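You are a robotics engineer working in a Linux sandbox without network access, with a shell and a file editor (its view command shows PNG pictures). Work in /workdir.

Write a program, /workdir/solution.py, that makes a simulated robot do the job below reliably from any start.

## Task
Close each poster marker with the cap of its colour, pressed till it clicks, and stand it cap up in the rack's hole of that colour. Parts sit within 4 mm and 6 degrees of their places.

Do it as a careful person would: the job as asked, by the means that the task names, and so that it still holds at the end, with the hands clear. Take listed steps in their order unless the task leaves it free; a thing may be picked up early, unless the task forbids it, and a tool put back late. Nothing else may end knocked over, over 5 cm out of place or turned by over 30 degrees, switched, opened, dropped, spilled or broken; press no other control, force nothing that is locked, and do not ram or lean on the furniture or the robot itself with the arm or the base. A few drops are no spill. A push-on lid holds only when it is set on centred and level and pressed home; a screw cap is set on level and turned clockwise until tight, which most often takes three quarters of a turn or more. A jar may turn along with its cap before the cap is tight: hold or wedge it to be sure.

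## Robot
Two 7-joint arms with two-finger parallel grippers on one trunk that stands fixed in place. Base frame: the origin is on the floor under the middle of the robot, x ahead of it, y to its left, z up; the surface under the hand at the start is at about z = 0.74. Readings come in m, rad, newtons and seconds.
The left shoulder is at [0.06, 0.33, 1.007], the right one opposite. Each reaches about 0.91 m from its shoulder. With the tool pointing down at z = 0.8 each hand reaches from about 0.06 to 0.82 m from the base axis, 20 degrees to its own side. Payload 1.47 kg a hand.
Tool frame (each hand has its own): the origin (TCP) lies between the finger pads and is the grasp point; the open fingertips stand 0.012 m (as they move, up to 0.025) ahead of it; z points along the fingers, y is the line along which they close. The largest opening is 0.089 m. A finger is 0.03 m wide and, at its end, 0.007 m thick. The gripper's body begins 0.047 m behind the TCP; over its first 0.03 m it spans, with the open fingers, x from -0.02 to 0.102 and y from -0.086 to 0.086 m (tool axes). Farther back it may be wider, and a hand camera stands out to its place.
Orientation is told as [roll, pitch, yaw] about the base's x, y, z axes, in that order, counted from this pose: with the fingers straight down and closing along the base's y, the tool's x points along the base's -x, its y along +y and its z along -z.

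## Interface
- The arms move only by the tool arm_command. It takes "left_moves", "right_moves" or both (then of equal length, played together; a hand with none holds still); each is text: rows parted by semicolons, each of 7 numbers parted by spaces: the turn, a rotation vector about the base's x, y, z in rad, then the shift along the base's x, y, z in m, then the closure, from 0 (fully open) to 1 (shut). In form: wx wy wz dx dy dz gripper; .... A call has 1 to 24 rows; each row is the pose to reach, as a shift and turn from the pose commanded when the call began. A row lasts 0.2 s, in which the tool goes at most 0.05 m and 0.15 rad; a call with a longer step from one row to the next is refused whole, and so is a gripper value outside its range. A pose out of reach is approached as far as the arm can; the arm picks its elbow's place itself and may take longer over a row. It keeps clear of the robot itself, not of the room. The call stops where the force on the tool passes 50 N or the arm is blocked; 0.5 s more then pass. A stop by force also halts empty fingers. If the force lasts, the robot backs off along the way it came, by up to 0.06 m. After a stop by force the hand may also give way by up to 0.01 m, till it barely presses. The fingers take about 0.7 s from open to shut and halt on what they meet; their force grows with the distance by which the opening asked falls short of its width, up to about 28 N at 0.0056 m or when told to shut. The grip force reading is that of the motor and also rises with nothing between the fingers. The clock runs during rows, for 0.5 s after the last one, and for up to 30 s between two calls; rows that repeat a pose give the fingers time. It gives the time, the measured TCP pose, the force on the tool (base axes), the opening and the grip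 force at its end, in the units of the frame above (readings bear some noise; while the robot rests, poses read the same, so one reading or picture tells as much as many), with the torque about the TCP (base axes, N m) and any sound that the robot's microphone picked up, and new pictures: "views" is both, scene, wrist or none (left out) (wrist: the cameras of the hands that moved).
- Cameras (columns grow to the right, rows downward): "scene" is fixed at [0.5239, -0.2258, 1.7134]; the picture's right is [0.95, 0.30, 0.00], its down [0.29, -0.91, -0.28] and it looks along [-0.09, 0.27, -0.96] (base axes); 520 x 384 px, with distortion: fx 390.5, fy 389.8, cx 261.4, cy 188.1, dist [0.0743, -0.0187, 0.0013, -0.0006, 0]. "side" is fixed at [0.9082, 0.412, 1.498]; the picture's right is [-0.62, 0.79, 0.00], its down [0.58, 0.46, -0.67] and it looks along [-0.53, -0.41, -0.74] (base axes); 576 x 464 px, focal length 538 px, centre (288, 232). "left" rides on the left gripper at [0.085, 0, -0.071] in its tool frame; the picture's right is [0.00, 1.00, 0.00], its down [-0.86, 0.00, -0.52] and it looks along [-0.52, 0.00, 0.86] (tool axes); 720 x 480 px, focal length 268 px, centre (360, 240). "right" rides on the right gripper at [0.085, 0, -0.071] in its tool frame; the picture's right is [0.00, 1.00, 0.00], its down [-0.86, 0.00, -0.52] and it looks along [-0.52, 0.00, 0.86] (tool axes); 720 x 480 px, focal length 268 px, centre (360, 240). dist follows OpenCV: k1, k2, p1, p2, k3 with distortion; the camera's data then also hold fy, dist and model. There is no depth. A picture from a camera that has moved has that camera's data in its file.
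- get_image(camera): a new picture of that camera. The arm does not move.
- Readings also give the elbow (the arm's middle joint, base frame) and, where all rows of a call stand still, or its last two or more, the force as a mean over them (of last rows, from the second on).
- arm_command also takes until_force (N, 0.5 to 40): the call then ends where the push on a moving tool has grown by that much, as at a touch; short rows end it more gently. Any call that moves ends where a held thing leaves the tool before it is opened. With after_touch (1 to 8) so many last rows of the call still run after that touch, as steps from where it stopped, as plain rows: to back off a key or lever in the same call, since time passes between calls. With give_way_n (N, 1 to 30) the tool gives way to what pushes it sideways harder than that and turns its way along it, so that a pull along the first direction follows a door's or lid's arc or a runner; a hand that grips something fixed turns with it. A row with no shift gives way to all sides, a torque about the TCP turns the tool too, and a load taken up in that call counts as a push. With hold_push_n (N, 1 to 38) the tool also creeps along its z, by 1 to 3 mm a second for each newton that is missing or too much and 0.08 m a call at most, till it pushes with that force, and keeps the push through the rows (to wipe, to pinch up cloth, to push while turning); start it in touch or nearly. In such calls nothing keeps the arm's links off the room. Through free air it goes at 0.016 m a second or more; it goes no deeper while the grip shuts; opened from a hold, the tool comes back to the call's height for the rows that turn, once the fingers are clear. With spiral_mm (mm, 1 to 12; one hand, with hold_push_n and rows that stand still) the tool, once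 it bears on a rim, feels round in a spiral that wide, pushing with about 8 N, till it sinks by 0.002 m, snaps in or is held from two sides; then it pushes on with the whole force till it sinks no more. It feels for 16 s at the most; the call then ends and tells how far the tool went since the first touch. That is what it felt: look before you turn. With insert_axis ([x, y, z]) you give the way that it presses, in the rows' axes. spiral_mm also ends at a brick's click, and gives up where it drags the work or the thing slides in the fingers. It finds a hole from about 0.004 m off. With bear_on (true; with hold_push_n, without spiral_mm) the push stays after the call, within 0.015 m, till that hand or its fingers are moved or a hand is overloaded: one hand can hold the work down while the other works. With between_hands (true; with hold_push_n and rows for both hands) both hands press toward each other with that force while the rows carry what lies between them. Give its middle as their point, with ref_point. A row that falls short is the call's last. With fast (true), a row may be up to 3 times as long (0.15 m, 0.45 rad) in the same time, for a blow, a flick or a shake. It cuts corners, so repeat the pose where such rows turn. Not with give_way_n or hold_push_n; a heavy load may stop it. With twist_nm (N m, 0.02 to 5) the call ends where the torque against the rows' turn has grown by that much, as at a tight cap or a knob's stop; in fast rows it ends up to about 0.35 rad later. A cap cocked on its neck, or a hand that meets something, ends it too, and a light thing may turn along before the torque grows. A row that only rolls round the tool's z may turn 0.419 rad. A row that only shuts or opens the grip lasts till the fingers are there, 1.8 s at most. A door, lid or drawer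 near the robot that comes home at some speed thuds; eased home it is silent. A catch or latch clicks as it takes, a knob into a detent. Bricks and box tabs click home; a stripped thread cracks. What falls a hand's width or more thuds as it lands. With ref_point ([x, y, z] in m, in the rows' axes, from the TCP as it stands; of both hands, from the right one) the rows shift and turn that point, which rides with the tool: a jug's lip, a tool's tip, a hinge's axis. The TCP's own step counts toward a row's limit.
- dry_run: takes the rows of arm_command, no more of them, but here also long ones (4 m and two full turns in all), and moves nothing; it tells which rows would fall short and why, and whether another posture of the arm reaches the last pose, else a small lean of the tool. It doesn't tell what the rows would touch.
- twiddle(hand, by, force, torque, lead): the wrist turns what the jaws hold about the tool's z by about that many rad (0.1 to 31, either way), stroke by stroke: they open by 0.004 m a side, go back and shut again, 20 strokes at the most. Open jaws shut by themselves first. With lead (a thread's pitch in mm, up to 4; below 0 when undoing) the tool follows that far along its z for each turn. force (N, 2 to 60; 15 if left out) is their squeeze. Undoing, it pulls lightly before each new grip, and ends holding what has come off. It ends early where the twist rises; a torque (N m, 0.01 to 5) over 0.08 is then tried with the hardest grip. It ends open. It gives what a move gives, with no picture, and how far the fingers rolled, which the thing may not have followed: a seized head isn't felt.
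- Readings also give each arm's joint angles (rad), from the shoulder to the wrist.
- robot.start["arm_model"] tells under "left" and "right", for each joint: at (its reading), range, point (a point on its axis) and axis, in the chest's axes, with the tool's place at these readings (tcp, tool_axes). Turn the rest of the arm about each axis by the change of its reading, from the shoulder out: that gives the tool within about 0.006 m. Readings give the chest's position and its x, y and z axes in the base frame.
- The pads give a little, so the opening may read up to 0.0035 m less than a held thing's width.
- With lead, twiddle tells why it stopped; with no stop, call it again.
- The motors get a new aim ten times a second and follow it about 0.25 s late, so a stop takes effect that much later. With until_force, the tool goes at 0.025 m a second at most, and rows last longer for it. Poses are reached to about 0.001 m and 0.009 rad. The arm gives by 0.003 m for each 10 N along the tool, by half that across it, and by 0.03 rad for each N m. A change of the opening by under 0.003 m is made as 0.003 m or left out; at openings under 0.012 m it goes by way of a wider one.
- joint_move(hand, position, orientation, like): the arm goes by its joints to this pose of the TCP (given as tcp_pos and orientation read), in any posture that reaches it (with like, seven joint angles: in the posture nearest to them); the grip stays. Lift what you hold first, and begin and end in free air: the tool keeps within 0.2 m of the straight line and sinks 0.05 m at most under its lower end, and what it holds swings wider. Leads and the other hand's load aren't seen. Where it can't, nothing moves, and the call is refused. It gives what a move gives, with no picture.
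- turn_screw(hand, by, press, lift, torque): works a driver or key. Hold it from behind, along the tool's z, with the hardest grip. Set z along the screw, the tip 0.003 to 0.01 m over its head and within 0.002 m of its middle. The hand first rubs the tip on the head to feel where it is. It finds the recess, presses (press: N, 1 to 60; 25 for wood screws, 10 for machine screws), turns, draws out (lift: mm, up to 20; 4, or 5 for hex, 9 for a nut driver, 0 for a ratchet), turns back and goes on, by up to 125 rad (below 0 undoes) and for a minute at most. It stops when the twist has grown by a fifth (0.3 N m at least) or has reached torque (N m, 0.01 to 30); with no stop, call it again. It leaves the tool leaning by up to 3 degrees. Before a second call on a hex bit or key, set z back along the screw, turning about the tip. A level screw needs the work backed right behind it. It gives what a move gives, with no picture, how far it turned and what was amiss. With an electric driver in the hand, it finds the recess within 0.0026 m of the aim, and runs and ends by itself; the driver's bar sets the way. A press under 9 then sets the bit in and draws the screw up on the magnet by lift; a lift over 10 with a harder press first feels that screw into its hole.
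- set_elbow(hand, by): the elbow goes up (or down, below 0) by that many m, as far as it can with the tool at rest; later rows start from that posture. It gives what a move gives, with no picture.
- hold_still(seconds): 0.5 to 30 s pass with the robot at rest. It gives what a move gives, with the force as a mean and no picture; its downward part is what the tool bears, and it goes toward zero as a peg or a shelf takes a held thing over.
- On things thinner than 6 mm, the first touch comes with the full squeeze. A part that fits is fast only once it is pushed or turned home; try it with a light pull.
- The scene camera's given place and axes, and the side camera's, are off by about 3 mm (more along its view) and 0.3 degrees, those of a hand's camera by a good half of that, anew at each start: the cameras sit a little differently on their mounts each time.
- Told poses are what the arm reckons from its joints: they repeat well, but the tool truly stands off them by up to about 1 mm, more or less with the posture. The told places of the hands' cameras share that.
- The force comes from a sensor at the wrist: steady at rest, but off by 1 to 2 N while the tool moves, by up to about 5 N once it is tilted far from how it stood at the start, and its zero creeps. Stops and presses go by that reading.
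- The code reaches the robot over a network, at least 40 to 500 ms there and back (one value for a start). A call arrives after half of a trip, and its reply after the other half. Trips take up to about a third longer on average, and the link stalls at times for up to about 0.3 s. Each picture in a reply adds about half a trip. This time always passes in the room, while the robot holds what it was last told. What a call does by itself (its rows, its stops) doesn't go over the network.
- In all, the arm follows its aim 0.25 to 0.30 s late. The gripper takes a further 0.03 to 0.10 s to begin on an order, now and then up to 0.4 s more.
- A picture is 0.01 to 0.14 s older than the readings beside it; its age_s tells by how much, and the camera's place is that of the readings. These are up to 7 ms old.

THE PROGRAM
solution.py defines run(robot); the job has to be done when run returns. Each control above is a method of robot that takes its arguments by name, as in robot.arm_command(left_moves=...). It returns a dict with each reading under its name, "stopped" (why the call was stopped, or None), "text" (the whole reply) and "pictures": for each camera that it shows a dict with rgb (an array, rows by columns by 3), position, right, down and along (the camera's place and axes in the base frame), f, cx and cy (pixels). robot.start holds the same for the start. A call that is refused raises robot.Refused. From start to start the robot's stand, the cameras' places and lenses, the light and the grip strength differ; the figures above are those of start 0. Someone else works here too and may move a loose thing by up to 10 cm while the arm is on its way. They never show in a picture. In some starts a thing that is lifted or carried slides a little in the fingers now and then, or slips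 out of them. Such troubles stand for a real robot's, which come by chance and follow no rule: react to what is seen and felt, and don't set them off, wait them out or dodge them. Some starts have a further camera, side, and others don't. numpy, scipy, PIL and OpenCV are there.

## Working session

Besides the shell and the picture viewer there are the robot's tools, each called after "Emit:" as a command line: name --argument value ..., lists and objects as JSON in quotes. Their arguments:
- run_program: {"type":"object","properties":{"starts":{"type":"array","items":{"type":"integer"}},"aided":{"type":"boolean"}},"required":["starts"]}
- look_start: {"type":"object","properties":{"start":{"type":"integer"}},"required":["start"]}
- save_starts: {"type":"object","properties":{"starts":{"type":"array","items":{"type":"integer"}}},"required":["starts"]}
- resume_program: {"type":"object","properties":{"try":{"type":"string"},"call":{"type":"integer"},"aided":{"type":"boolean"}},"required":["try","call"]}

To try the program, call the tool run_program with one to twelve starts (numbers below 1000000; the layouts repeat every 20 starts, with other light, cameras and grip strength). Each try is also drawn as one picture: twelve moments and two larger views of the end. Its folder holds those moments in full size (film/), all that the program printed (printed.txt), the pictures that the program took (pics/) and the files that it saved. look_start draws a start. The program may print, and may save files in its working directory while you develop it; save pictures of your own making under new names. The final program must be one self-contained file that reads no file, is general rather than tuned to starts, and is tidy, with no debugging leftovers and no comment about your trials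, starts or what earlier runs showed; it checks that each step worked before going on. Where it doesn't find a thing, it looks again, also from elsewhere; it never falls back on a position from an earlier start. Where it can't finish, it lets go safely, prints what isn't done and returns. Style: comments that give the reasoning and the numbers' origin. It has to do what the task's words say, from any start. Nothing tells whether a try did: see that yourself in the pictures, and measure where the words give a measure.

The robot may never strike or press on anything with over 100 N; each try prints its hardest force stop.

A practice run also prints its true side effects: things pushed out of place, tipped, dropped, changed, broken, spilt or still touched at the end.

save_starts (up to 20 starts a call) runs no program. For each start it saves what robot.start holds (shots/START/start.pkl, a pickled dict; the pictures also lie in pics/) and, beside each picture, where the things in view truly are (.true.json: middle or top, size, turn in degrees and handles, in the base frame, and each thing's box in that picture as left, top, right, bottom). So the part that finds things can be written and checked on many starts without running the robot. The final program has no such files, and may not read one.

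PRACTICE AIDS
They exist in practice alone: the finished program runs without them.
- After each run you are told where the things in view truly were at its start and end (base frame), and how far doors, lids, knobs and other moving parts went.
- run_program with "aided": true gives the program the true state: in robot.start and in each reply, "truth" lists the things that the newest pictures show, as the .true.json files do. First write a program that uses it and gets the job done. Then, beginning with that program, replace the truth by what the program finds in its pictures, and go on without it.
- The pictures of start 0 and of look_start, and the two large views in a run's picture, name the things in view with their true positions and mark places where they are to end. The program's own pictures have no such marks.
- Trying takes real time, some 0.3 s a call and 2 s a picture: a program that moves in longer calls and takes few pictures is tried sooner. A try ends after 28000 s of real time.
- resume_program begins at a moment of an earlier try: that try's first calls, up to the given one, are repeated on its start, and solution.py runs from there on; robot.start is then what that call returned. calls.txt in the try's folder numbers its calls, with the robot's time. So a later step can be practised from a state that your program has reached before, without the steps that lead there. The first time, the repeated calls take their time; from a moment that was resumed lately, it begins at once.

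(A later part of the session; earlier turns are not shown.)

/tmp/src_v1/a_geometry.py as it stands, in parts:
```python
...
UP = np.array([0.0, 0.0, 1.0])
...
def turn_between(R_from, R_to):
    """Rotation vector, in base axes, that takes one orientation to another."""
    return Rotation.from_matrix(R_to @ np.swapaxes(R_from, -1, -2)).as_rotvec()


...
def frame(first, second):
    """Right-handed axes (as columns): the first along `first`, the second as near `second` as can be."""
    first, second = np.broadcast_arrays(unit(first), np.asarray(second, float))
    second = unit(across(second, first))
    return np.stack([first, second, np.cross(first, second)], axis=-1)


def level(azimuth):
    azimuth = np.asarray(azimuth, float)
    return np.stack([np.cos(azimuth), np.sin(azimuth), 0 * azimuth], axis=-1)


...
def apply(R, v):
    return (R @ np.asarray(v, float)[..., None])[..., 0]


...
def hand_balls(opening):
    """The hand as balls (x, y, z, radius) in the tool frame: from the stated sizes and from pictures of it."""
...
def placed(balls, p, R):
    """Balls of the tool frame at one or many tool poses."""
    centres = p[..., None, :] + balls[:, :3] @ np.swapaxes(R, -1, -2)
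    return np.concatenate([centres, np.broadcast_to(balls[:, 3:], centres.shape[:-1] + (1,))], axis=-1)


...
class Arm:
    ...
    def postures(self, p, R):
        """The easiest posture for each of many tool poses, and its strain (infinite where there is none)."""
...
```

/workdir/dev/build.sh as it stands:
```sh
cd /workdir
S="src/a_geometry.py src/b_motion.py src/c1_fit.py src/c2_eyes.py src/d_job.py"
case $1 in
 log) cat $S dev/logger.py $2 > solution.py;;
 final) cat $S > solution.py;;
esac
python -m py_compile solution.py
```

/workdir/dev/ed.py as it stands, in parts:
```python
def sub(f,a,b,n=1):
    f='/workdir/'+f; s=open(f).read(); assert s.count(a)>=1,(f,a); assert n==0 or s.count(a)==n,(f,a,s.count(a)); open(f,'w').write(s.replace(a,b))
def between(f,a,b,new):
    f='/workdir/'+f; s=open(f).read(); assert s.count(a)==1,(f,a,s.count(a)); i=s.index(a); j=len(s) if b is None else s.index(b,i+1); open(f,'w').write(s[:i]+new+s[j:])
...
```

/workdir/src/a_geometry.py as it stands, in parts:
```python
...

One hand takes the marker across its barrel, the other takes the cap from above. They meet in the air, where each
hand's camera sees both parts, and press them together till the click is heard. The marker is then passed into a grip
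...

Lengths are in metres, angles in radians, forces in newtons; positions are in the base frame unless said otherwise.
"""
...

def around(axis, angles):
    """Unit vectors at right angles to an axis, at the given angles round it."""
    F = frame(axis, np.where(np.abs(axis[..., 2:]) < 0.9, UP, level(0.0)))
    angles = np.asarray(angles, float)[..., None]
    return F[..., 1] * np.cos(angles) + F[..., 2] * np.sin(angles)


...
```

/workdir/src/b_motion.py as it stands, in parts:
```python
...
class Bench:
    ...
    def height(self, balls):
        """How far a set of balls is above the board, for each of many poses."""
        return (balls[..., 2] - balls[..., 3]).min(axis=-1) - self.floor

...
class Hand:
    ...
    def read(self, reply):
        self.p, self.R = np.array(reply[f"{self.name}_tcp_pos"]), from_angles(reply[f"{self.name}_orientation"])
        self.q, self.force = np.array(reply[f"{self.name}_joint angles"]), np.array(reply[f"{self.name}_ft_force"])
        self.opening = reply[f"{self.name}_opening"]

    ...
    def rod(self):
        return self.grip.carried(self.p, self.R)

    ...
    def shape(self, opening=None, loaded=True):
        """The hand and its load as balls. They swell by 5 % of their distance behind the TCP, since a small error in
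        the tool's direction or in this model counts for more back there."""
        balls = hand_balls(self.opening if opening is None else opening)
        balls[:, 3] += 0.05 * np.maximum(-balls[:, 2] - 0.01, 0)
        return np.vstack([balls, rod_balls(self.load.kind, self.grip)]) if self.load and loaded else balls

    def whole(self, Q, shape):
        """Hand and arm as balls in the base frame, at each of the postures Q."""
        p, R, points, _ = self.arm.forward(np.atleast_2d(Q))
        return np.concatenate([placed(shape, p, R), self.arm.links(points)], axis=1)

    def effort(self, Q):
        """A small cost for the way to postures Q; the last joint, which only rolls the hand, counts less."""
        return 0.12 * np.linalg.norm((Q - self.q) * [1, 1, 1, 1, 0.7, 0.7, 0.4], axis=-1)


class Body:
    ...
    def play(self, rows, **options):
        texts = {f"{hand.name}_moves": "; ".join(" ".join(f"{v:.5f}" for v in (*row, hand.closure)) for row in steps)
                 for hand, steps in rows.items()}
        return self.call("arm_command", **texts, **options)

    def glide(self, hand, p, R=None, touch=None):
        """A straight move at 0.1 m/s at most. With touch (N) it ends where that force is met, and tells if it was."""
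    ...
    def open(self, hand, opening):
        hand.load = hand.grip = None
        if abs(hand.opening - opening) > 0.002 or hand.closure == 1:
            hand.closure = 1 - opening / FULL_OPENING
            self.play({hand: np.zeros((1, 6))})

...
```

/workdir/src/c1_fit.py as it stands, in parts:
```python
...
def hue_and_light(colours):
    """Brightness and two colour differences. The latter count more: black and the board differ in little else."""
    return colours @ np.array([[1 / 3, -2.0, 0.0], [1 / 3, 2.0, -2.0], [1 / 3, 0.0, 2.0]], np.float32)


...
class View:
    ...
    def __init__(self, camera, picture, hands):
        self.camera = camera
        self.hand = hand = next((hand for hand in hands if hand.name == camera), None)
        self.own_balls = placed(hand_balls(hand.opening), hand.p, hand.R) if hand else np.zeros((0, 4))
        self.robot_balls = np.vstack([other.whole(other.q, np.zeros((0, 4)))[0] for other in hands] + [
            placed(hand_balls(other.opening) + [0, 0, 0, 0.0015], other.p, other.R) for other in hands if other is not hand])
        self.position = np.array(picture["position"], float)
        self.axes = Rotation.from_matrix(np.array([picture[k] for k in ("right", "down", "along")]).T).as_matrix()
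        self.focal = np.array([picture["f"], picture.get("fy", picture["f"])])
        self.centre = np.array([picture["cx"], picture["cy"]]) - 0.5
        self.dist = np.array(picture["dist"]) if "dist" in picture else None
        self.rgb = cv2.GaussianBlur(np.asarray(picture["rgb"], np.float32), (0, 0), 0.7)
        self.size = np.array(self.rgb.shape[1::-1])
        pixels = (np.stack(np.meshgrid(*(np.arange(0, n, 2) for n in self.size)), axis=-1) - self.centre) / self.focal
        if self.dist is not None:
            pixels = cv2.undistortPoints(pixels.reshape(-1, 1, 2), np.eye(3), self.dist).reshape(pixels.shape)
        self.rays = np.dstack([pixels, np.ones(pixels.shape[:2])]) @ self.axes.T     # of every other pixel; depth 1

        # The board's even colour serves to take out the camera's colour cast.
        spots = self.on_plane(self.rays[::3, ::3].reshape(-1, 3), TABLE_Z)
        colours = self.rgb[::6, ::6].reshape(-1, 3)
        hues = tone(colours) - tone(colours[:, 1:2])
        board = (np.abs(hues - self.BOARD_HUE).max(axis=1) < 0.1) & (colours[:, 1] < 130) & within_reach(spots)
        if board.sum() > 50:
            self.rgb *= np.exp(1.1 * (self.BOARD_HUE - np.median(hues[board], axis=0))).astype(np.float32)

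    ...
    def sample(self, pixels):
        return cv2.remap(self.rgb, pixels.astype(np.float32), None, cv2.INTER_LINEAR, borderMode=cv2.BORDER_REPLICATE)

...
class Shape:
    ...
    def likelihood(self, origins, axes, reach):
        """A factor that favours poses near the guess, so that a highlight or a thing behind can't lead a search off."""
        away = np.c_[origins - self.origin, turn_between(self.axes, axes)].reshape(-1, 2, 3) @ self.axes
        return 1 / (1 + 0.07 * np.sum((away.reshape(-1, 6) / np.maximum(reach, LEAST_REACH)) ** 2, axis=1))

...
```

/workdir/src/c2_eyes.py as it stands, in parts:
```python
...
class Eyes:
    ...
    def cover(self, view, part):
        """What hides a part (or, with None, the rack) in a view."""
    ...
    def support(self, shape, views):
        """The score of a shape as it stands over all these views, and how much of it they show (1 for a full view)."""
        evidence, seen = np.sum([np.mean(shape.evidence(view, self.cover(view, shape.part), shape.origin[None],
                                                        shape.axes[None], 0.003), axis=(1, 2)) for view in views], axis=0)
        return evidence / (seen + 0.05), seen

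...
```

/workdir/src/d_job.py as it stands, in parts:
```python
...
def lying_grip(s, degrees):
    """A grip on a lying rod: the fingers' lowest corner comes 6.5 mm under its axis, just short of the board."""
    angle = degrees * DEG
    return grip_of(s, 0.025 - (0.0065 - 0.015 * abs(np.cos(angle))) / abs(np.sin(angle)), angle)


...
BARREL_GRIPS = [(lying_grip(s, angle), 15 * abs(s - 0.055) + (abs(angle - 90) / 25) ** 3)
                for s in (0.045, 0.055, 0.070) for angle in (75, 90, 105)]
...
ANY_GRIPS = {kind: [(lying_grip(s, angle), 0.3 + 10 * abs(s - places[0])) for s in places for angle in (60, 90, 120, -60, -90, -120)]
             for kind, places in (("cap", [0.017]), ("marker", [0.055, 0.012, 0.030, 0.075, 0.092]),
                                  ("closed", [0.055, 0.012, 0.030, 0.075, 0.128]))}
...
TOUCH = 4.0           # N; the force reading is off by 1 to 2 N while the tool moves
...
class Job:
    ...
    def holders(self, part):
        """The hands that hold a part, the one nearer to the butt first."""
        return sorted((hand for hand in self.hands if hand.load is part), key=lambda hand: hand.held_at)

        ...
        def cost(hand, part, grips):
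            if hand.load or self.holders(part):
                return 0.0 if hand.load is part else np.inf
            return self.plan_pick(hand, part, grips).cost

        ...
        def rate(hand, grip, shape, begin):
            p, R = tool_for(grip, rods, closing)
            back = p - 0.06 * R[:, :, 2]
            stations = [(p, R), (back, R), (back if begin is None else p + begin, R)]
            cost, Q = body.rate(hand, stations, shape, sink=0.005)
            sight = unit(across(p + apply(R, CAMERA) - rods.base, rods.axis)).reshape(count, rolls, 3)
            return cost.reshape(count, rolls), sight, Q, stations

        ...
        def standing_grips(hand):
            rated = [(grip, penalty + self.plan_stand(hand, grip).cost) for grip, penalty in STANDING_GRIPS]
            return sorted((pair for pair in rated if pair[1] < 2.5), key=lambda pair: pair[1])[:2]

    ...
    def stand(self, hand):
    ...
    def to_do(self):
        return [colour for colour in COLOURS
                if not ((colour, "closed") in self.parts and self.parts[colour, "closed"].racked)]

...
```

```bash
cd /workdir; sed -n 301,600p src/d_job.py; cat dev/logger.py dev/x_drop.py dev/n.sh
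```

```text
                holder.load = capper.load = self.parts[colour, "closed"] = Part(colour, "closed")
                capper.grip = capper.grip.slid(-SHOULDER)
                return unloaded
            body.glide(capper, p)
            on_the_nib += mouth_at > MARKER_L - 0.008
            if on_the_nib == 2:     # no bore takes the nib: the cap is held the wrong way round
                capper.grip = capper.grip.reversed(CAP_L)
                break
        body.glide(capper, capper.p + 0.03 * holder.rod.axis)
        self.lay_down(capper)
        raise Trouble(f"the {holder.load.colour} cap doesn't go on")

    def press(self, pusher, unloaded):
        """Press the cap on with a force that grows till it clicks, the grip slips or 42 N are reached; then ease off.

        The arm is a spring. Measured: a tool gives 0.4 mm/N along its fingers, and 0.87 mm/N and 0.0025 rad/N across
        them. Each step forestalls that bending, undoes what is left of it, and yields to any force from the side."""
        body, part, axis = self.body, pusher.other.load, pusher.other.rod.axis
        p, R = pusher.p, pusher.R
        lever = np.cross(axis, R[:, 2])

        def lean(more):
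            shift = 0.0005 * across(pusher.force - unloaded, axis) - axis * more * (0.0004 + 0.00047 * lever @ lever)
            bend = np.clip(turn_between(pusher.R, R) + 0.0025 * more * lever, -0.08, 0.08)
            return body.play({pusher: [np.r_[bend, shift]] * 2})["stopped"]

        def push():
            return (pusher.force - unloaded) @ axis

        for _ in range(24):
            if body.clicked or (p - pusher.p) @ axis > 0.008 or push() > 42 or lean(3.0):
                break
        for _ in range(6):
            if push() > 2.5:
                lean(-min(push(), 14))
        part.fast = body.clicked

    def press_with_fingertips(self, holder):
        """For a cap that takes more force than a grip on its smooth side can pass on."""
        body, pusher, part = self.body, holder.other, holder.load
        if pusher.load:
            self.let_go(pusher)
        body.shut(pusher)
        grip = self.bring_together(holder, pusher, FINGERTIPS, to_press=True)
        self.look_with_both()
        axis = holder.rod.axis
        p, R = tool_for(grip, holder.rod, pusher.R[:, 1])
        body.glide(pusher, p + 0.012 * axis, R)
        unloaded = pusher.force
        if body.glide(pusher, p - 0.008 * axis, touch=TOUCH):
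            self.press(pusher, unloaded)
        body.glide(pusher, p + 0.04 * axis)
        if not part.fast:
            raise Trouble(f"the {part.colour} cap didn't click")

    def let_go(self, hand):
        self.body.open(hand, PASSING)
        self.body.back_off(hand, 0.06)

    def show(self, holder, grips):
        """Hold the marker out to the other hand, so that both cameras see it; returns the grip that hand is ready for."""
        self.body.open(holder.other, PASSING)
        grip = self.bring_together(holder, holder.other, grips, to_press=False)
        self.look_with_both()
        return grip

    def hand_over(self, holder, grips):
        body, taker, part = self.body, holder.other, holder.load
        grip = self.show(holder, grips)
        p, R = tool_for(grip, holder.rod, taker.R[:, 1])
        if np.linalg.norm(p - 0.06 * R[:, 2] - taker.p) > 0.03:
            raise Trouble(f"the {part} has shifted in the fingers")
        body.glide(taker, p - 0.035 * R[:, 2], R)
        if not body.glide(taker, p, touch=TOUCH):
            body.shut(taker)
        if abs(taker.opening - 2 * part.radius) > 0.0045:
            self.let_go(taker)
            raise Trouble(f"the {taker.name} hand missed the {part}")
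        taker.load, taker.grip = part, grip
        self.let_go(holder)

    # ---- standing the closed marker in the rack

    def plan_stand(self, hand, grip):
        """The marker comes from the hand's side, its butt 20 mm over the rack, and so passes between those that stand."""
        heading = np.arange(-180, 180, 10) * DEG
        mouth = self.bench.mouth(self.colour)

        def station(back, height):
            return tool_for(grip, Rod(mouth - back * self.bench.rack[1][:, 0] + height * UP, UP), level(heading))

        p, R = station(0, -HOLE_DEPTH)
        hand_alone = hand.shape(RELEASE, loaded=False)
        stations = [(p, R), (p - 0.05 * R[:, :, 2], R), station(0, -0.015), station(0, 0.01), station(0.025, 0.015),
                    station(0.05, 0.02)]
        cost, Q = self.body.rate(hand, stations, hand_alone)
        # The camera has to have the butt in its picture and be well to the side, best in front, where no marker hides
        # the hole. Its picture ends 11 degrees behind the fingers' direction.
        sight = grip.base - CAMERA
        if np.arctan2(sight[0], sight[2]) > 8 * DEG or np.linalg.norm(across(sight, grip.axis)) < 0.07:
            cost += np.inf
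        cost += 0.3 * (1 - unit(across(apply(R, sight), UP)) @ self.bench.rack[1][:, 0])
        i = self.cheapest(cost)
        return Plan(cost[i], Q[i], *(x[i] for x in stations[-1]), grip, RELEASE)

    def grip_for_standing(self, part):
        """Returns the hand that can stand the marker as it holds it; passes the marker on till there is one. Returns
        None if the marker turns out to have dropped into its hole."""
        def standing_grips(hand):
            rated = [(grip, penalty + self.plan_stand(hand, grip).cost) for grip, penalty in STANDING_GRIPS]
            return sorted((pair for pair in rated if pair[1] < 2.5), key=lambda pair: pair[1])[:2]

        def first_grips(hand):
            passing = 0.5 if standing_grips(hand.other) else 10
            return standing_grips(hand) + [(grip, penalty + passing) for grip, penalty in BARREL_GRIPS + ANY_GRIPS["closed"]]

        by_the_barrel = [(lying_grip(0.050, 90), 0.0)]
        for _ in range(7):
            holders = self.holders(part)
            if not holders:
                self.get_up(part, {hand: first_grips(hand) for hand in self.hands})
                if part.racked:
                    return None
                continue
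            top = holders[-1]
            by_cap = top.held_at > 0.09
            if by_cap:
                if len(holders) == 1 and not part.sure:
                    self.show(top, by_the_barrel)
                better = standing_grips(top)
                if self.plan_stand(top, top.grip).cost < (better[0][1] + 0.6 if better else 2.5):
                    if len(holders) == 2:
                        self.let_go(holders[0])
                    return top
            if len(holders) == 2:
                self.let_go(top)
            elif by_cap:
                self.hand_over(top, by_the_barrel)
            elif standing_grips(top.other):
                self.hand_over(top, standing_grips(top.other))
            else:
                self.lay_down(top)
        raise Trouble(f"no hand can stand the {part}")

    def stand(self, hand):
        body, part = self.body, hand.load
        part.sure = False     # should this fail, the other hand's camera is to check the grip

        def look():
            view = self.eyes.look(hand)
            if not self.eyes.rack_in_place([view]):
                raise Trouble("the rack is no longer where it was")
            self.eyes.measure_held([view], with_rack=True)

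        for looks in range(4):
            plan = self.plan_stand(hand, hand.grip)
            if not np.isfinite(plan.cost):
                raise Trouble(f"the {hand.name} hand can't reach the {part.colour} hole")
            if looks and hand.is_near(plan.p, plan.R):
                break
            body.travel(hand, plan.posture)
            look()
        else:
            raise Trouble(f"the place of the {part.colour} hole doesn't settle")

        # The hole leaves 1.7 mm of play. Where the butt meets the rim all the same, it is tried round about.
        nudges = iter(np.vstack([np.zeros((2, 3)), 0.0025 * level(np.arange(5) * 144 * DEG)]))
        for _ in range(7):
            mouth = self.bench.mouth(part.colour)
            p, R = tool_for(hand.grip, Rod(mouth + 0.008 * UP, UP), plan.R[:, 1])
            miss, tilt = np.linalg.norm(mouth + 0.008 * UP - hand.rod.base), np.linalg.norm(swing(hand.rod.axis, UP))
            if miss > 0.08 or tilt > 25 * DEG:
                raise Trouble(f"the {part} has shifted in the fingers")
            if miss < 0.004 and tilt < 3 * DEG:
                p += next(nudges)
                body.glide(hand, p, R)
                # The hole's floor has to be felt, and at about its depth.
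                touched = body.glide(hand, p - (HOLE_DEPTH + 0.018) * UP, R, touch=TOUCH)
                if touched and mouth[2] - hand.rod.base[2] > HOLE_DEPTH - 0.012:
                    break
            body.glide(hand, p, R)
            look()
        else:
            body.glide(hand, hand.p + 0.02 * UP)
            raise Trouble(f"the {part} doesn't go into its hole")
        body.glide(hand, hand.p + 0.001 * UP)
        body.open(hand, RELEASE)
        part.rod, part.racked = self.bench.seat(part.colour), True
        body.back_off(hand, 0.05)
        self.eyes.check_racked([part], [self.eyes.look(hand)])
        if not part.racked:
            raise Trouble(f"the {part} isn't standing in its hole")

    # ---- the whole

    def put_down(self, hand):
        if hand.load and hand.load is hand.other.load:
            self.let_go(self.holders(hand.load)[-1])
        if hand.load:
            self.lay_down(hand)

    def finish(self, colour):
        """Take one colour from whatever state it is in to the end."""
        self.colour = colour
        # Every third failure, what is held is laid down and taken anew, unless a loose cap would fall off it.
        afresh = self.failures[colour] in (3, 6, 9)
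        for hand in self.hands:
            if hand.load and (hand.load.colour != colour or afresh and (hand.load.fast or hand.load.kind != "closed")):
                self.put_down(hand)
        if (colour, "closed") not in self.parts:
            holder, capper = self.fetch(self.parts[colour, "marker"], self.parts[colour, "cap"])
            self.body.clicked = False
            self.press(capper, self.put_cap_on(holder, capper))
            self.look_with_both()
        part = self.parts[colour, "closed"]
        if not part.fast:
            self.press_with_fingertips(self.holders(part)[0])
        if hand := self.grip_for_standing(part):
            self.stand(hand)

    def sort_out_loose_caps(self):
        """A cap that hasn't clicked stays on only while the marker is held nib up; else they are two parts again."""
        for (colour, kind), part in list(self.parts.items()):
            if kind == "closed" and not part.fast:
                holders = self.holders(part)
                part.fast = self.body.clicked and colour == self.colour
                if not part.fast and not (holders and holders[0].held_at < 0.09):
                    del self.parts[colour, kind]
                    self.parts.update({(colour, kind): Part(colour, kind) for kind in ("marker", "cap")})
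                    for hand in holders:
                        hand.load, hand.grip = self.parts[colour, "cap"], hand.grip.slid(SHOULDER)

    def to_do(self):
        return [colour for colour in COLOURS
                if not ((colour, "closed") in self.parts and self.parts[colour, "closed"].racked)]

    def next_colour(self):
        """What is in hand is finished first. Else the holes are filled from the middle between the arms outward, as
        the hands come from the sides; a colour that keeps failing waits till the others have made room."""
        def rank(colour):
            in_hand = any(hand.load and hand.load.colour == colour for hand in self.hands)
            return self.failures[colour] // 4, not in_hand, abs(self.bench.mouth(colour)[1])
        return min((colour for colour in self.to_do() if self.failures[colour] < 12), key=rank, default=None)

    def attempt(self, step, *arguments):
        """Tells whether a step went through."""
        try:
            step(*arguments)
            return True
        except (Trouble, self.body.robot.Refused) as trouble:
            print(f"Setback: {trouble}.")
            self.sort_out_loose_caps()
            return False

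    def check_all(self):
        """A last look at the whole rack, from in front."""
        views = self.eyes.look_at(self.hands[0], self.bench.rack[0] + 0.04 * UP, 0, 25, 0.3)
        self.eyes.rack_in_place(views)
        self.eyes.check_racked([part for part in self.parts.values() if part.racked], views)

    def work(self):
        for _ in range(3):
            while colour := self.next_colour():
                self.failures[colour] += not self.attempt(self.finish, colour)
            if self.attempt(self.check_all) and not self.next_colour():
                break

    def set_down_below(self, hand):
        """The last resort: lower the load till it touches something, and let go of it there."""
        self.body.glide(hand, hand.p - (self.bench.height(placed(hand.shape(), hand.p, hand.R)) + 0.01) * UP, touch=TOUCH)
        self.let_go(hand)

    def run(self):
        if any(self.attempt(self.eyes.survey) for _ in range(4)):
            self.work()
        for hand in self.hands:
            for step in (self.put_down, self.put_down, self.set_down_below):
                if hand.load:
                    self.attempt(step, hand)
        for hand in self.hands:
            self.attempt(self.body.stand_by, hand, True)
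        print(f"Not done: {', '.join(self.to_do())}." if self.to_do() else "All markers are closed and stand in the rack.")


def run(robot):
    Job(robot).run()

# ======== development only: logging
import pickle as _pk, time as _tm, traceback as _tb, copy as _cp
np.set_printoptions(precision=3,suppress=True,linewidth=220)
TRUTH={}; _F=open('notes.txt','w'); _S={'job':None,'t':0,'n':0,'log':[],'tag':[],'last':None}
def _P(*a): print('%6.1f #%d'%(_S['t'],_S['n']),*a,file=_F,flush=True)
def _rod(r): return None if r is None else (r.base.copy(),r.axis.copy())
class _Spy:
    def __init__(s,r):
        s.r=r; s.start=r.start; s.Refused=r.Refused; s.take(r.start,'start',{})
    def take(s,rep,name,kw):
        _S['t']=rep.get('time',_S['t']); job=_S['job']
        held={h.load.colour for h in job.hands if h.load} if job else set()
        for t in rep.get('truth',[]):
            o=TRUTH.get(t['name'])
            if o and t['name'].split()[0] not in held and np.abs(np.array(o['centre'])-t['centre']).max()>0.0035: _P('   MOVED',t['name'],o['centre'],'->',t['centre'],t['yaw'],t['tilt'])
            TRUTH[t['name']]=t
        if 'left_tcp_pos' in rep: _S['last']={k:v for k,v in rep.items() if k not in('pictures','truth','arm_model')}
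        if rep.get('heard') or (rep.get('stopped') and 'as much as was asked' not in rep['stopped']): _P('   ',name,'heard',rep.get('heard'),'stopped',rep.get('stopped'))
        if 'out of reach' in rep.get('text',''): _P('   OUT OF REACH')
        for c,pic in (rep.get('pictures') or {}).items():
            e=dict(n=_S['n'],camera=c,tag='/'.join(_S['tag']),pic={k:v for k,v in pic.items() if k!='rgb'},png=cv2.imencode('.png',pic['rgb'])[1],truth=_cp.deepcopy(TRUTH),reading=_S['last'])
            if job:
                e['held']={h.name:(h.load.colour,h.load.kind,_rod(h.grip)) for h in job.hands if h.load}
                e['parts']={k:(_rod(p.rod),p.racked) for k,p in job.parts.items()}; e['rack']=job.bench.rack; e['colour']=getattr(job,'colour',None); e['floor']=job.bench.floor; e['mounts']=dict(job.eyes.mounts)
            _S['log'].append(e)
    def __getattr__(s,name):
        def f(**kw):
            try: rep=getattr(s.r,name)(**kw)
            except s.Refused as e:
                _P('   REFUSED',name,e,[h.q for h in _S['job'].hands],np.array(kw.get('like',0))); raise
            _S['n']+=1; s.take(rep,name,kw); return rep
        return f
def _wrap(cls,name,after=None):
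    f=getattr(cls,name,None)
    if f is None: return
    def g(self,*a,**k):
        _S['tag'].append(name); w=_tm.process_time()
        _P(' '*len(_S['tag'])+name,*[getattr(x,'name',None) or str(x) for x in a if isinstance(x,(Hand,Part,str))])
        try:
            r=f(self,*a,**k)
            if after: after(self,r,*a)
            return r
        except Trouble as e:
            if len(_S['tag'])==1: _P('TROUBLE',e)
            raise
        finally: _S['tag'].pop()
    setattr(cls,name,g)
def _gr(h): return 'at %.1f ang %.0f'%(h.held_at*1e3,np.degrees(np.arctan2(h.grip.axis[0],-h.grip.axis[2])))
_wrap(Job,'pick',lambda s,r,h,*a:_P('      picked',_gr(h),'open',h.opening,'q',h.q))
_wrap(Job,'bring_together',lambda s,r,h,*a:_P('      together',h.rod.at(SHOULDER),h.rod.axis,h.q,h.other.q))
for _n in 'finish drag_clear show lay_down put_cap_on press press_with_fingertips hand_over stand'.split(): _wrap(Job,_n)
_wrap(Body,'stand_by'); _wrap(Job,'check_all')
_play=Body.play
def _play2(self,rows,**o):
    r=_play(self,rows,**o)
    if _S['tag'] and _S['tag'][-1]=='press':
        c=list(rows)[0]; h=c.other; a=h.rod.axis; _P('        F %.1f lat %.1f hold %.1f %.1f'%(c.force@a,np.linalg.norm(across(c.force,a)),h.force@a,np.linalg.norm(across(h.force,a))),'pos %.1f %.1f'%(1e3*(c.p@a),1e3*(h.p@a)),'click' if self.clicked else '')
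    return r
Body.play=_play2
_glide=Body.glide
def _glide2(self,hand,p,*a,**k):
    try:
        f0=hand.force; r=_glide(self,hand,p,*a,**k)
        if k.get('touch') and _S['tag'] and _S['tag'][-1] in('stand','put_cap_on'):
            _P('        TOUCH',r,'left %.1f'%(1e3*np.linalg.norm(hand.p-p)),'F',np.round(hand.force-f0,1))
        return r
    except Trouble as e:
        if 'short' in str(e): _P('SHORT',hand.p-p,hand.q,_S['last']['text'][:200].replace('\n','|'))
        raise
Body.glide=_glide2
_route=Body.route
def _route2(self,hand,goal,n):
    r=_route(self,hand,goal,n)
    if r is None or len(r)>2: _P('        route',hand.name,n,None if r is None else len(r))
    return r
Body.route=_route2
_sight=Eyes.sight; _SC=[]
def _sight2(self,shape,view,reach):
    r=_sight(self,shape,view,reach); _SC.append('%s%s %.2f/%.2f'%(view.camera[0],shape.part.kind[:2] if shape.part else 'RK',r[0].score,r[0].seen)); return r
Eyes.sight=_sight2
_sa=Shape.search_around
def _sa2(self,looks,reach,random,count=1000):
    r=_sa(self,looks,reach,random,count)
    if count!=1000: _SC.append('[%s%d %.2f/%.2f]'%('N' if count<1000 else 'F',len(looks),r.score,r.seen))
    return r
Shape.search_around=_sa2
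def _err(part,rod):
    t=TRUTH.get(part.colour+' poster marker'+(' cap' if part.kind=='cap' else ''))
    return '' if not t or rod is None else 'err %s'%np.round(1e3*(rod.at(CAP_L/2 if part.kind=='cap' else 0.064)-t['centre']),1)
def _ew(name,after):
    f=getattr(Eyes,name)
    def g(self,*a,**k):
        _SC.clear(); _S['tag'].append(name); before={h:h.grip for h in self.body.hands}; rods={p:p.rod for p in self.bench.parts.values()}; rk=self.bench.rack; r=None
        try:
            r=f(self,*a,**k); return r
        finally:
            _S['tag'].pop(); _P('        <%s>'%name,after(self,before,rk,r,*a),' '.join(_SC))
            if name in('update','find','examine'):
                for p,o in rods.items():
                    if p.rod is not o and (o is None or p.rod is None or np.linalg.norm(p.rod.base-o.base)>.006): _P('          PLACE',p,o and (o.base,o.axis),'->',p.rod and (p.rod.base,p.rod.axis),_err(p,p.rod))
    setattr(Eyes,name,g)
def _mh(s,before,rk,r,*a):
    return ' | '.join('%s d%s %.1f° %s'%(h.name[0],np.round(1e3*(h.grip.base-before[h].base),1),np.degrees(np.linalg.norm(swing(h.grip.axis,before[h].axis))),_err(h.load,h.rod)) for h in s.body.hands if h.load and h.grip is not before[h])+(' rack %s'%np.round(1e3*(s.bench.rack[0]-rk[0]),1) if np.abs(s.bench.rack[0]-rk[0]).max()>1e-5 else '')
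_ew('measure_held',_mh); _ew('update',lambda s,b,rk,r,v,p:'%s %s %s'%(p,_err(p,p.rod),'' if p.sure else 'UNSURE'))
_ew('check_racked',lambda s,b,rk,r,ps,v:[p.racked for p in ps])
_find=Eyes.find; _ew('find',lambda s,b,rk,r,ps:''); _find2=Eyes.find
Eyes.find=lambda s,ps:(_find2 if any(not(p.rod and p.sure) and p in s.loose_parts() for p in ps) else _find)(s,ps)
_ew('examine',lambda s,b,rk,r,p:'%s %s %s truth %s'%(p,_err(p,p.rod),p.rod and p.rod.axis,[TRUTH.get(p.colour+' poster marker'+(' cap' if p.kind=='cap' else ''),{}).get(k) for k in('yaw','tilt')]))
_ew('find_rack',lambda s,b,rk,r,v:s.bench.rack and s.bench.rack[0])
_ew('survey',lambda s,b,rk,r:'\n'.join(['rack %s %s %s'%(s.bench.rack and s.bench.rack[0]*1e3,TRUTH.get('marker rack',{}).get('centre'),s.bench.order),str({k:np.round(np.r_[v[:3]*1e3,v[3:]/DEG],1) for k,v in s.mounts.items()}),' '.join('%s %s'%(p,_err(p,p.rod) if p.rod else 'NONE') for p in s.bench.parts.values()),'']))
def run(robot):
    w=_tm.process_time(); spy=_Spy(robot); job=_S['job']=Job(spy)
    try: job.run()
    except Exception: _P(_tb.format_exc()); raise
    finally:
        _P('END cpu %.0f'%(_tm.process_time()-w),job.failures)
        _pk.dump(dict(log=_S['log'],start={k:v for k,v in robot.start.items() if k not in('pictures',)}),open('log.pkl','wb'))

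# ======== development only: drop things on purpose, to practise the recovery
_done=set(); _rg=np.random.default_rng()
def _drop(job,hand):
    b=job.body; _P('DROPPING',hand.load,hand.p); hand.closure=0.7; b.play({hand:np.zeros((2,6))}); b.shut(hand)
_poc=Job.put_cap_on; _st=Job.stand
def _poc2(s,holder,capper):
    if s.colour not in _done:
        r=_rg.uniform()
        if r<0.55:
            _done.add(s.colour); s.body.glide(capper,capper.p+[0.02,0,0],turn(level(_rg.uniform(0,6.3))*0.3)@capper.R); _drop(s,capper)
        if r<0.7: _done.add(s.colour); _drop(s,holder)
    return _poc(s,holder,capper)
def _st2(s,hand):
    if s.colour not in _done:
        _done.add(s.colour)
        if _rg.uniform()<0.5: s.body.travel(hand,s.plan_stand(hand,hand.grip).posture)
        _drop(s,hand)
    return _st(s,hand)
Job.put_cap_on=_poc2; Job.stand=_st2
# n.sh run from to [width]: condensed notes
grep -v -E " F [0-9-]|route|stand_by|bring_together|together|put_cap_on|press " /workdir/runs/$1/notes.txt | awk -v a=$2 -v b=$3 '{n=substr($2,2)+0} n>=a&&n<=b' | sed 's/array//g; s/  */ /g; s/poster marker//g' | cut -d' ' -f2- | sed 's/^[0-9.]* #/#/' | cut -c1-${4:-190} | uniq
```

```bash
cd /workdir; awk 'length>120 {print FILENAME":"FNR": "length": "$0}' src/*.py; grep -n "os\.\|import " src/*.py; python -m pyflakes --version; cat dev/ed.py
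```

```text
src/a_geometry.py:264: 124:             move = pull + apply(Jt, np.linalg.solve(J @ Jt + 1e-4 * np.eye(6), (error - apply(J, pull))[..., None])[..., 0])
src/b_motion.py:229: 123:                 if stopped := self.play({hand: np.c_[turn_between(hand.R, R[k:k + 24]), p[k:k + 24] - hand.p]})["stopped"]:
src/b_motion.py:261: 126:             cost[free] = strain + hand.effort(Q) + (100 * np.maximum(0.006 - gap, 0) + 15 * np.maximum(0.02 - aside, 0))[free]
src/c1_fit.py:24: 121:     """For each stuff and each of 64^3 tones, how much they are alike. The ranges were read off the cameras' pictures."""
src/c1_fit.py:62: 125:             placed(hand_balls(other.opening) + [0, 0, 0, 0.0015], other.p, other.R) for other in hands if other is not hand])
src/c1_fit.py:209: 127:             product *= 0.02 + np.sum(evidence + 0.1 * self.hiding * ~seen, axis=1) / np.sum(seen + self.hiding * ~seen, axis=1)
src/c1_fit.py:227: 127:             return self.score(looks, origins, axes, width, stride) * (self.likelihood(origins, axes, freedom) if guided else 1)
src/c1_fit.py:229: 125:         score = np.concatenate([rate(origins[k:k + 2000], axes[k:k + 2000], 0.006, 3) for k in range(0, len(origins), 2000)])
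src/c1_fit.py:238: 122:         evidence, seen = np.concatenate([self.evidence(*look, origin[None], axes[None], 0.002) for look in looks], axis=1)
src/c1_fit.py:250: 122:             profile = hue_and_light(view.sample(pixels[:, None] + normals[:, None] * np.linspace(-2.5, 2.5, 11)[:, None]))
src/c1_fit.py:276: 121:     """A round part: its two sides, the rims of its ends and those of its label. Its axis is x, its origin at `pivot`."""
src/c2_eyes.py:35: 121:         heading, lean = (x.ravel() for x in np.meshgrid(heading + np.arange(-40, 41, 20), lean + np.arange(-20, 21, 10)))
src/c2_eyes.py:73: 122:                                                         shape.axes[None], 0.003), axis=(1, 2)) for view in views], axis=0)
src/c2_eyes.py:195: 123:             axes = frame(level(heading) * np.cos(slope)[:, None] + UP * np.sin(slope)[:, None], level(heading + np.pi / 2))
src/d_job.py:25: 133: ANY_GRIPS = {kind: [(lying_grip(s, angle), 0.3 + 10 * abs(s - places[0])) for s in places for angle in (60, 90, 120, -60, -90, -120)]
src/d_job.py:127: 123:         rated = [body.rate(hand, [(p, R), (p + way, R), (p + 0.05 * UP, R)], hand.shape(0.0), part) for hand in self.hands]
src/d_job.py:139: 121:             body.play({hand: np.outer(np.maximum(np.arange(-5, 19), 0) / 18, np.r_[0, 0, 0, way[i]])}, hold_push_n=TOUCH)
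src/d_job.py:200: 124:             apart = np.diff([(self.holders(part)[0].p if part.rod is None else part.rod.base)[1] for part in (cap, marker)])
src/d_job.py:361: 122:         """Hold the marker out to the other hand, so that both cameras see it; returns the grip that hand is ready for."""
src/d_job.py:385: 122:         """The marker comes from the hand's side, its butt 20 mm over the rack, and so passes between those that stand."""
src/d_job.py:415: 125:             return standing_grips(hand) + [(grip, penalty + passing) for grip, penalty in BARREL_GRIPS + ANY_GRIPS["closed"]]
src/d_job.py:570: 122:         self.body.glide(hand, hand.p - (self.bench.height(placed(hand.shape(), hand.p, hand.R)) + 0.01) * UP, touch=TOUCH)
src/d_job.py:582: 123:         print(f"Not done: {', '.join(self.to_do())}." if self.to_do() else "All markers are closed and stand in the rack.")
src/a_geometry.py:10:from collections import namedtuple
src/a_geometry.py:12:import cv2
src/a_geometry.py:13:import numpy as np
src/a_geometry.py:14:from scipy.optimize import linear_sum_assignment
src/a_geometry.py:15:from scipy.spatial.transform import Rotation
def sub(f,a,b,n=1):
    f='/workdir/'+f; s=open(f).read(); assert s.count(a)>=1,(f,a); assert n==0 or s.count(a)==n,(f,a,s.count(a)); open(f,'w').write(s.replace(a,b))
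def between(f,a,b,new):
    f='/workdir/'+f; s=open(f).read(); assert s.count(a)==1,(f,a,s.count(a)); i=s.index(a); j=len(s) if b is None else s.index(b,i+1); open(f,'w').write(s[:i]+new+s[j:])
A,B,F,C,D=('src/'+x for x in('a_geometry.py','b_motion.py','c1_fit.py','c2_eyes.py','d_job.py'))
python3.13: No module named pyflakes
```

```bash
cd /workdir; rm -rf /tmp/src_v2; cp -r src /tmp/src_v2; cat > /tmp/e.py <<'EOF'
exec(open('/workdir/dev/ed.py').read())
between(A,'One hand takes the marker across','Lengths are in metres','''One hand takes the marker across its barrel and sets it on the board, nib up. The other hand brings the cap; as each
hand's camera sees both parts, they are lined up by sight, and then pressed together till the click is heard. The marker
is then carried, or first passed to the other hand, in a grip from which the camera sees both its butt and the rack,
and is stood in its hole. Every part is looked at just before it is touched, and every step is checked; a part that was
moved or has dropped is looked for again.

''')
sub(A,'''            move = pull + apply(Jt, np.linalg.solve(J @ Jt + 1e-4 * np.eye(6), (error - apply(J, pull))[..., None])[..., 0])
''','''            move = pull + apply(Jt @ np.linalg.inv(J @ Jt + 1e-4 * np.eye(6)), error - apply(J, pull))
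''')
sub(B,'''                if stopped := self.play({hand: np.c_[turn_between(hand.R, R[k:k + 24]), p[k:k + 24] - hand.p]})["stopped"]:
                    break
''','''                rows = np.c_[turn_between(hand.R, R[k:k + 24]), p[k:k + 24] - hand.p]
                if stopped := self.play({hand: rows})["stopped"]:
                    break
''')
sub(B,'''            cost[free] = strain + hand.effort(Q) + (100 * np.maximum(0.006 - gap, 0) + 15 * np.maximum(0.02 - aside, 0))[free]
            postures[free] = Q
''','''            tightness = 100 * np.maximum(0.006 - gap, 0) + 15 * np.maximum(0.02 - aside, 0)
            cost[free], postures[free] = strain + hand.effort(Q) + tightness[free], Q
''')
sub(F,'''"""For each stuff and each of 64^3 tones, how much they are alike. The ranges were read off the cameras' pictures."""''','''"""For each stuff and each of 64^3 tones, how alike they are. The ranges were read off the cameras' pictures."""''')
sub(F,'''        self.robot_balls = np.vstack([other.whole(other.q, np.zeros((0, 4)))[0] for other in hands] + [
            placed(hand_balls(other.opening) + [0, 0, 0, 0.0015], other.p, other.R) for other in hands if other is not hand])
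''','''        self.robot_balls = np.vstack([other.whole(other.q, np.zeros((0, 4)))[0] for other in hands]
                                     + [placed(hand_balls(other.opening) + [0, 0, 0, 0.0015], other.p, other.R)
                                        for other in hands if other is not hand])
''')
sub(F,'''            product *= 0.02 + np.sum(evidence + 0.1 * self.hiding * ~seen, axis=1) / np.sum(seen + self.hiding * ~seen, axis=1)
''','''            hidden = self.hiding * ~seen
            product *= 0.02 + np.sum(evidence + 0.1 * hidden, axis=1) / np.sum(seen + hidden, axis=1)
''')
sub(F,'''            return self.score(looks, origins, axes, width, stride) * (self.likelihood(origins, axes, freedom) if guided else 1)

        score = np.concatenate([rate(origins[k:k + 2000], axes[k:k + 2000], 0.006, 3) for k in range(0, len(origins), 2000)])
''','''            prior = self.likelihood(origins, axes, freedom) if guided else 1
            return prior * self.score(looks, origins, axes, width, stride)

        batches = [slice(k, k + 2000) for k in range(0, len(origins), 2000)]
        score = np.concatenate([rate(origins[batch], axes[batch], 0.006, 3) for batch in batches])
''')
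sub(F,'''        evidence, seen = np.concatenate([self.evidence(*look, origin[None], axes[None], 0.002) for look in looks], axis=1)
''','''        evidence, seen = np.hstack([self.evidence(*look, origin[None], axes[None], 0.002) for look in looks])
''')
sub(F,'''        for _ in range(3):
            profile = hue_and_light(view.sample(pixels[:, None] + normals[:, None] * np.linspace(-2.5, 2.5, 11)[:, None]))
''','''        crossing = normals[:, None] * np.linspace(-2.5, 2.5, 11)[:, None]
        for _ in range(3):
            profile = hue_and_light(view.sample(pixels[:, None] + crossing))
''')
sub(F,'''"""A round part: its two sides, the rims of its ends and those of its label. Its axis is x, its origin at `pivot`."""''','''"""A round part: its two sides and the rims of its ends and label. Its axis is x, its origin at `pivot`."""''')
sub(C,'''        heading, lean = (x.ravel() for x in np.meshgrid(heading + np.arange(-40, 41, 20), lean + np.arange(-20, 21, 10)))
''','''        heading, lean = map(np.ravel, np.meshgrid(heading + np.arange(-40, 41, 20), lean + np.arange(-20, 21, 10)))
''')
between(C,'        evidence, seen = np.sum([np.mean(shape.evidence','        return evidence / (seen + 0.05)','''        pose = shape.origin[None], shape.axes[None]
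        evidence, seen = sum(np.mean(shape.evidence(view, self.cover(view, shape.part), *pose, 0.003), axis=(1, 2))
                             for view in views)
''')
sub(C,'''            axes = frame(level(heading) * np.cos(slope)[:, None] + UP * np.sin(slope)[:, None], level(heading + np.pi / 2))
''','''            axes = frame(rising(heading, slope), level(heading + np.pi / 2))
''')
sub(A,'''def around(axis, angles):''','''def rising(azimuth, slope):
    return level(azimuth) * np.cos(slope)[:, None] + UP * np.sin(slope)[:, None]


def around(axis, angles):''')
sub(D,'''ANY_GRIPS = {kind: [(lying_grip(s, angle), 0.3 + 10 * abs(s - places[0])) for s in places for angle in (60, 90, 120, -60, -90, -120)]
''','''ANY_GRIPS = {kind: [(lying_grip(s, angle), 0.3 + 10 * abs(s - places[0]))
                    for s in places for angle in (60, 90, 120, -60, -90, -120)]
''')
sub(D,'''        rated = [body.rate(hand, [(p, R), (p + way, R), (p + 0.05 * UP, R)], hand.shape(0.0), part) for hand in self.hands]
''','''        stations = [(p, R), (p + way, R), (p + 0.05 * UP, R)]
        rated = [body.rate(hand, stations, hand.shape(0.0), part) for hand in self.hands]
''')
sub(D,'''            body.play({hand: np.outer(np.maximum(np.arange(-5, 19), 0) / 18, np.r_[0, 0, 0, way[i]])}, hold_push_n=TOUCH)
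''','''            rows = np.outer(np.maximum(np.arange(-5, 19), 0) / 18, np.r_[0, 0, 0, way[i]])
            body.play({hand: rows}, hold_push_n=TOUCH)
''')
sub(D,'''            apart = np.diff([(self.holders(part)[0].p if part.rod is None else part.rod.base)[1] for part in (cap, marker)])
            best = (costs.sum(axis=1) + [hand.side * apart[0] < 0 for hand in self.hands]).argmin()
''','''            marker_y, cap_y = (part.rod.base[1] if part.rod else self.holders(part)[0].p[1] for part in (marker, cap))
            best = (costs.sum(axis=1) + [hand.side * (marker_y - cap_y) < 0 for hand in self.hands]).argmin()
''')
sub(D,'''"""Hold the marker out to the other hand, so that both cameras see it; returns the grip that hand is ready for."""''','''"""Hold the marker out to the other hand, so that both cameras see it. Returns the grip that is made ready."""''')
sub(D,'''"""The marker comes from the hand's side, its butt 20 mm over the rack, and so passes between those that stand."""''','''"""The marker comes from the rack's front, its butt 20 mm over the top, and so passes those that stand."""''')
sub(D,'''            return standing_grips(hand) + [(grip, penalty + passing) for grip, penalty in BARREL_GRIPS + ANY_GRIPS["closed"]]
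''','''            others = [(grip, penalty + passing) for grip, penalty in BARREL_GRIPS + ANY_GRIPS["closed"]]
            return standing_grips(hand) + others
''')
sub(D,'''        self.body.glide(hand, hand.p - (self.bench.height(placed(hand.shape(), hand.p, hand.R)) + 0.01) * UP, touch=TOUCH)
''','''        height = self.bench.height(placed(hand.shape(), hand.p, hand.R))
        self.body.glide(hand, hand.p - (height + 0.01) * UP, touch=TOUCH)
''')
sub(D,'''        print(f"Not done: {', '.join(self.to_do())}." if self.to_do() else "All markers are closed and stand in the rack.")
''','''        undone = self.to_do()
        print(f"Not done: {', '.join(undone)}." if undone else "All markers are closed and stand in the rack.")
''')
EOF
python /tmp/e.py; awk 'length>120 {print FILENAME":"FNR": "length": "$0}' src/*.py; sh dev/build.sh log; echo ok
```

```text
ok
```

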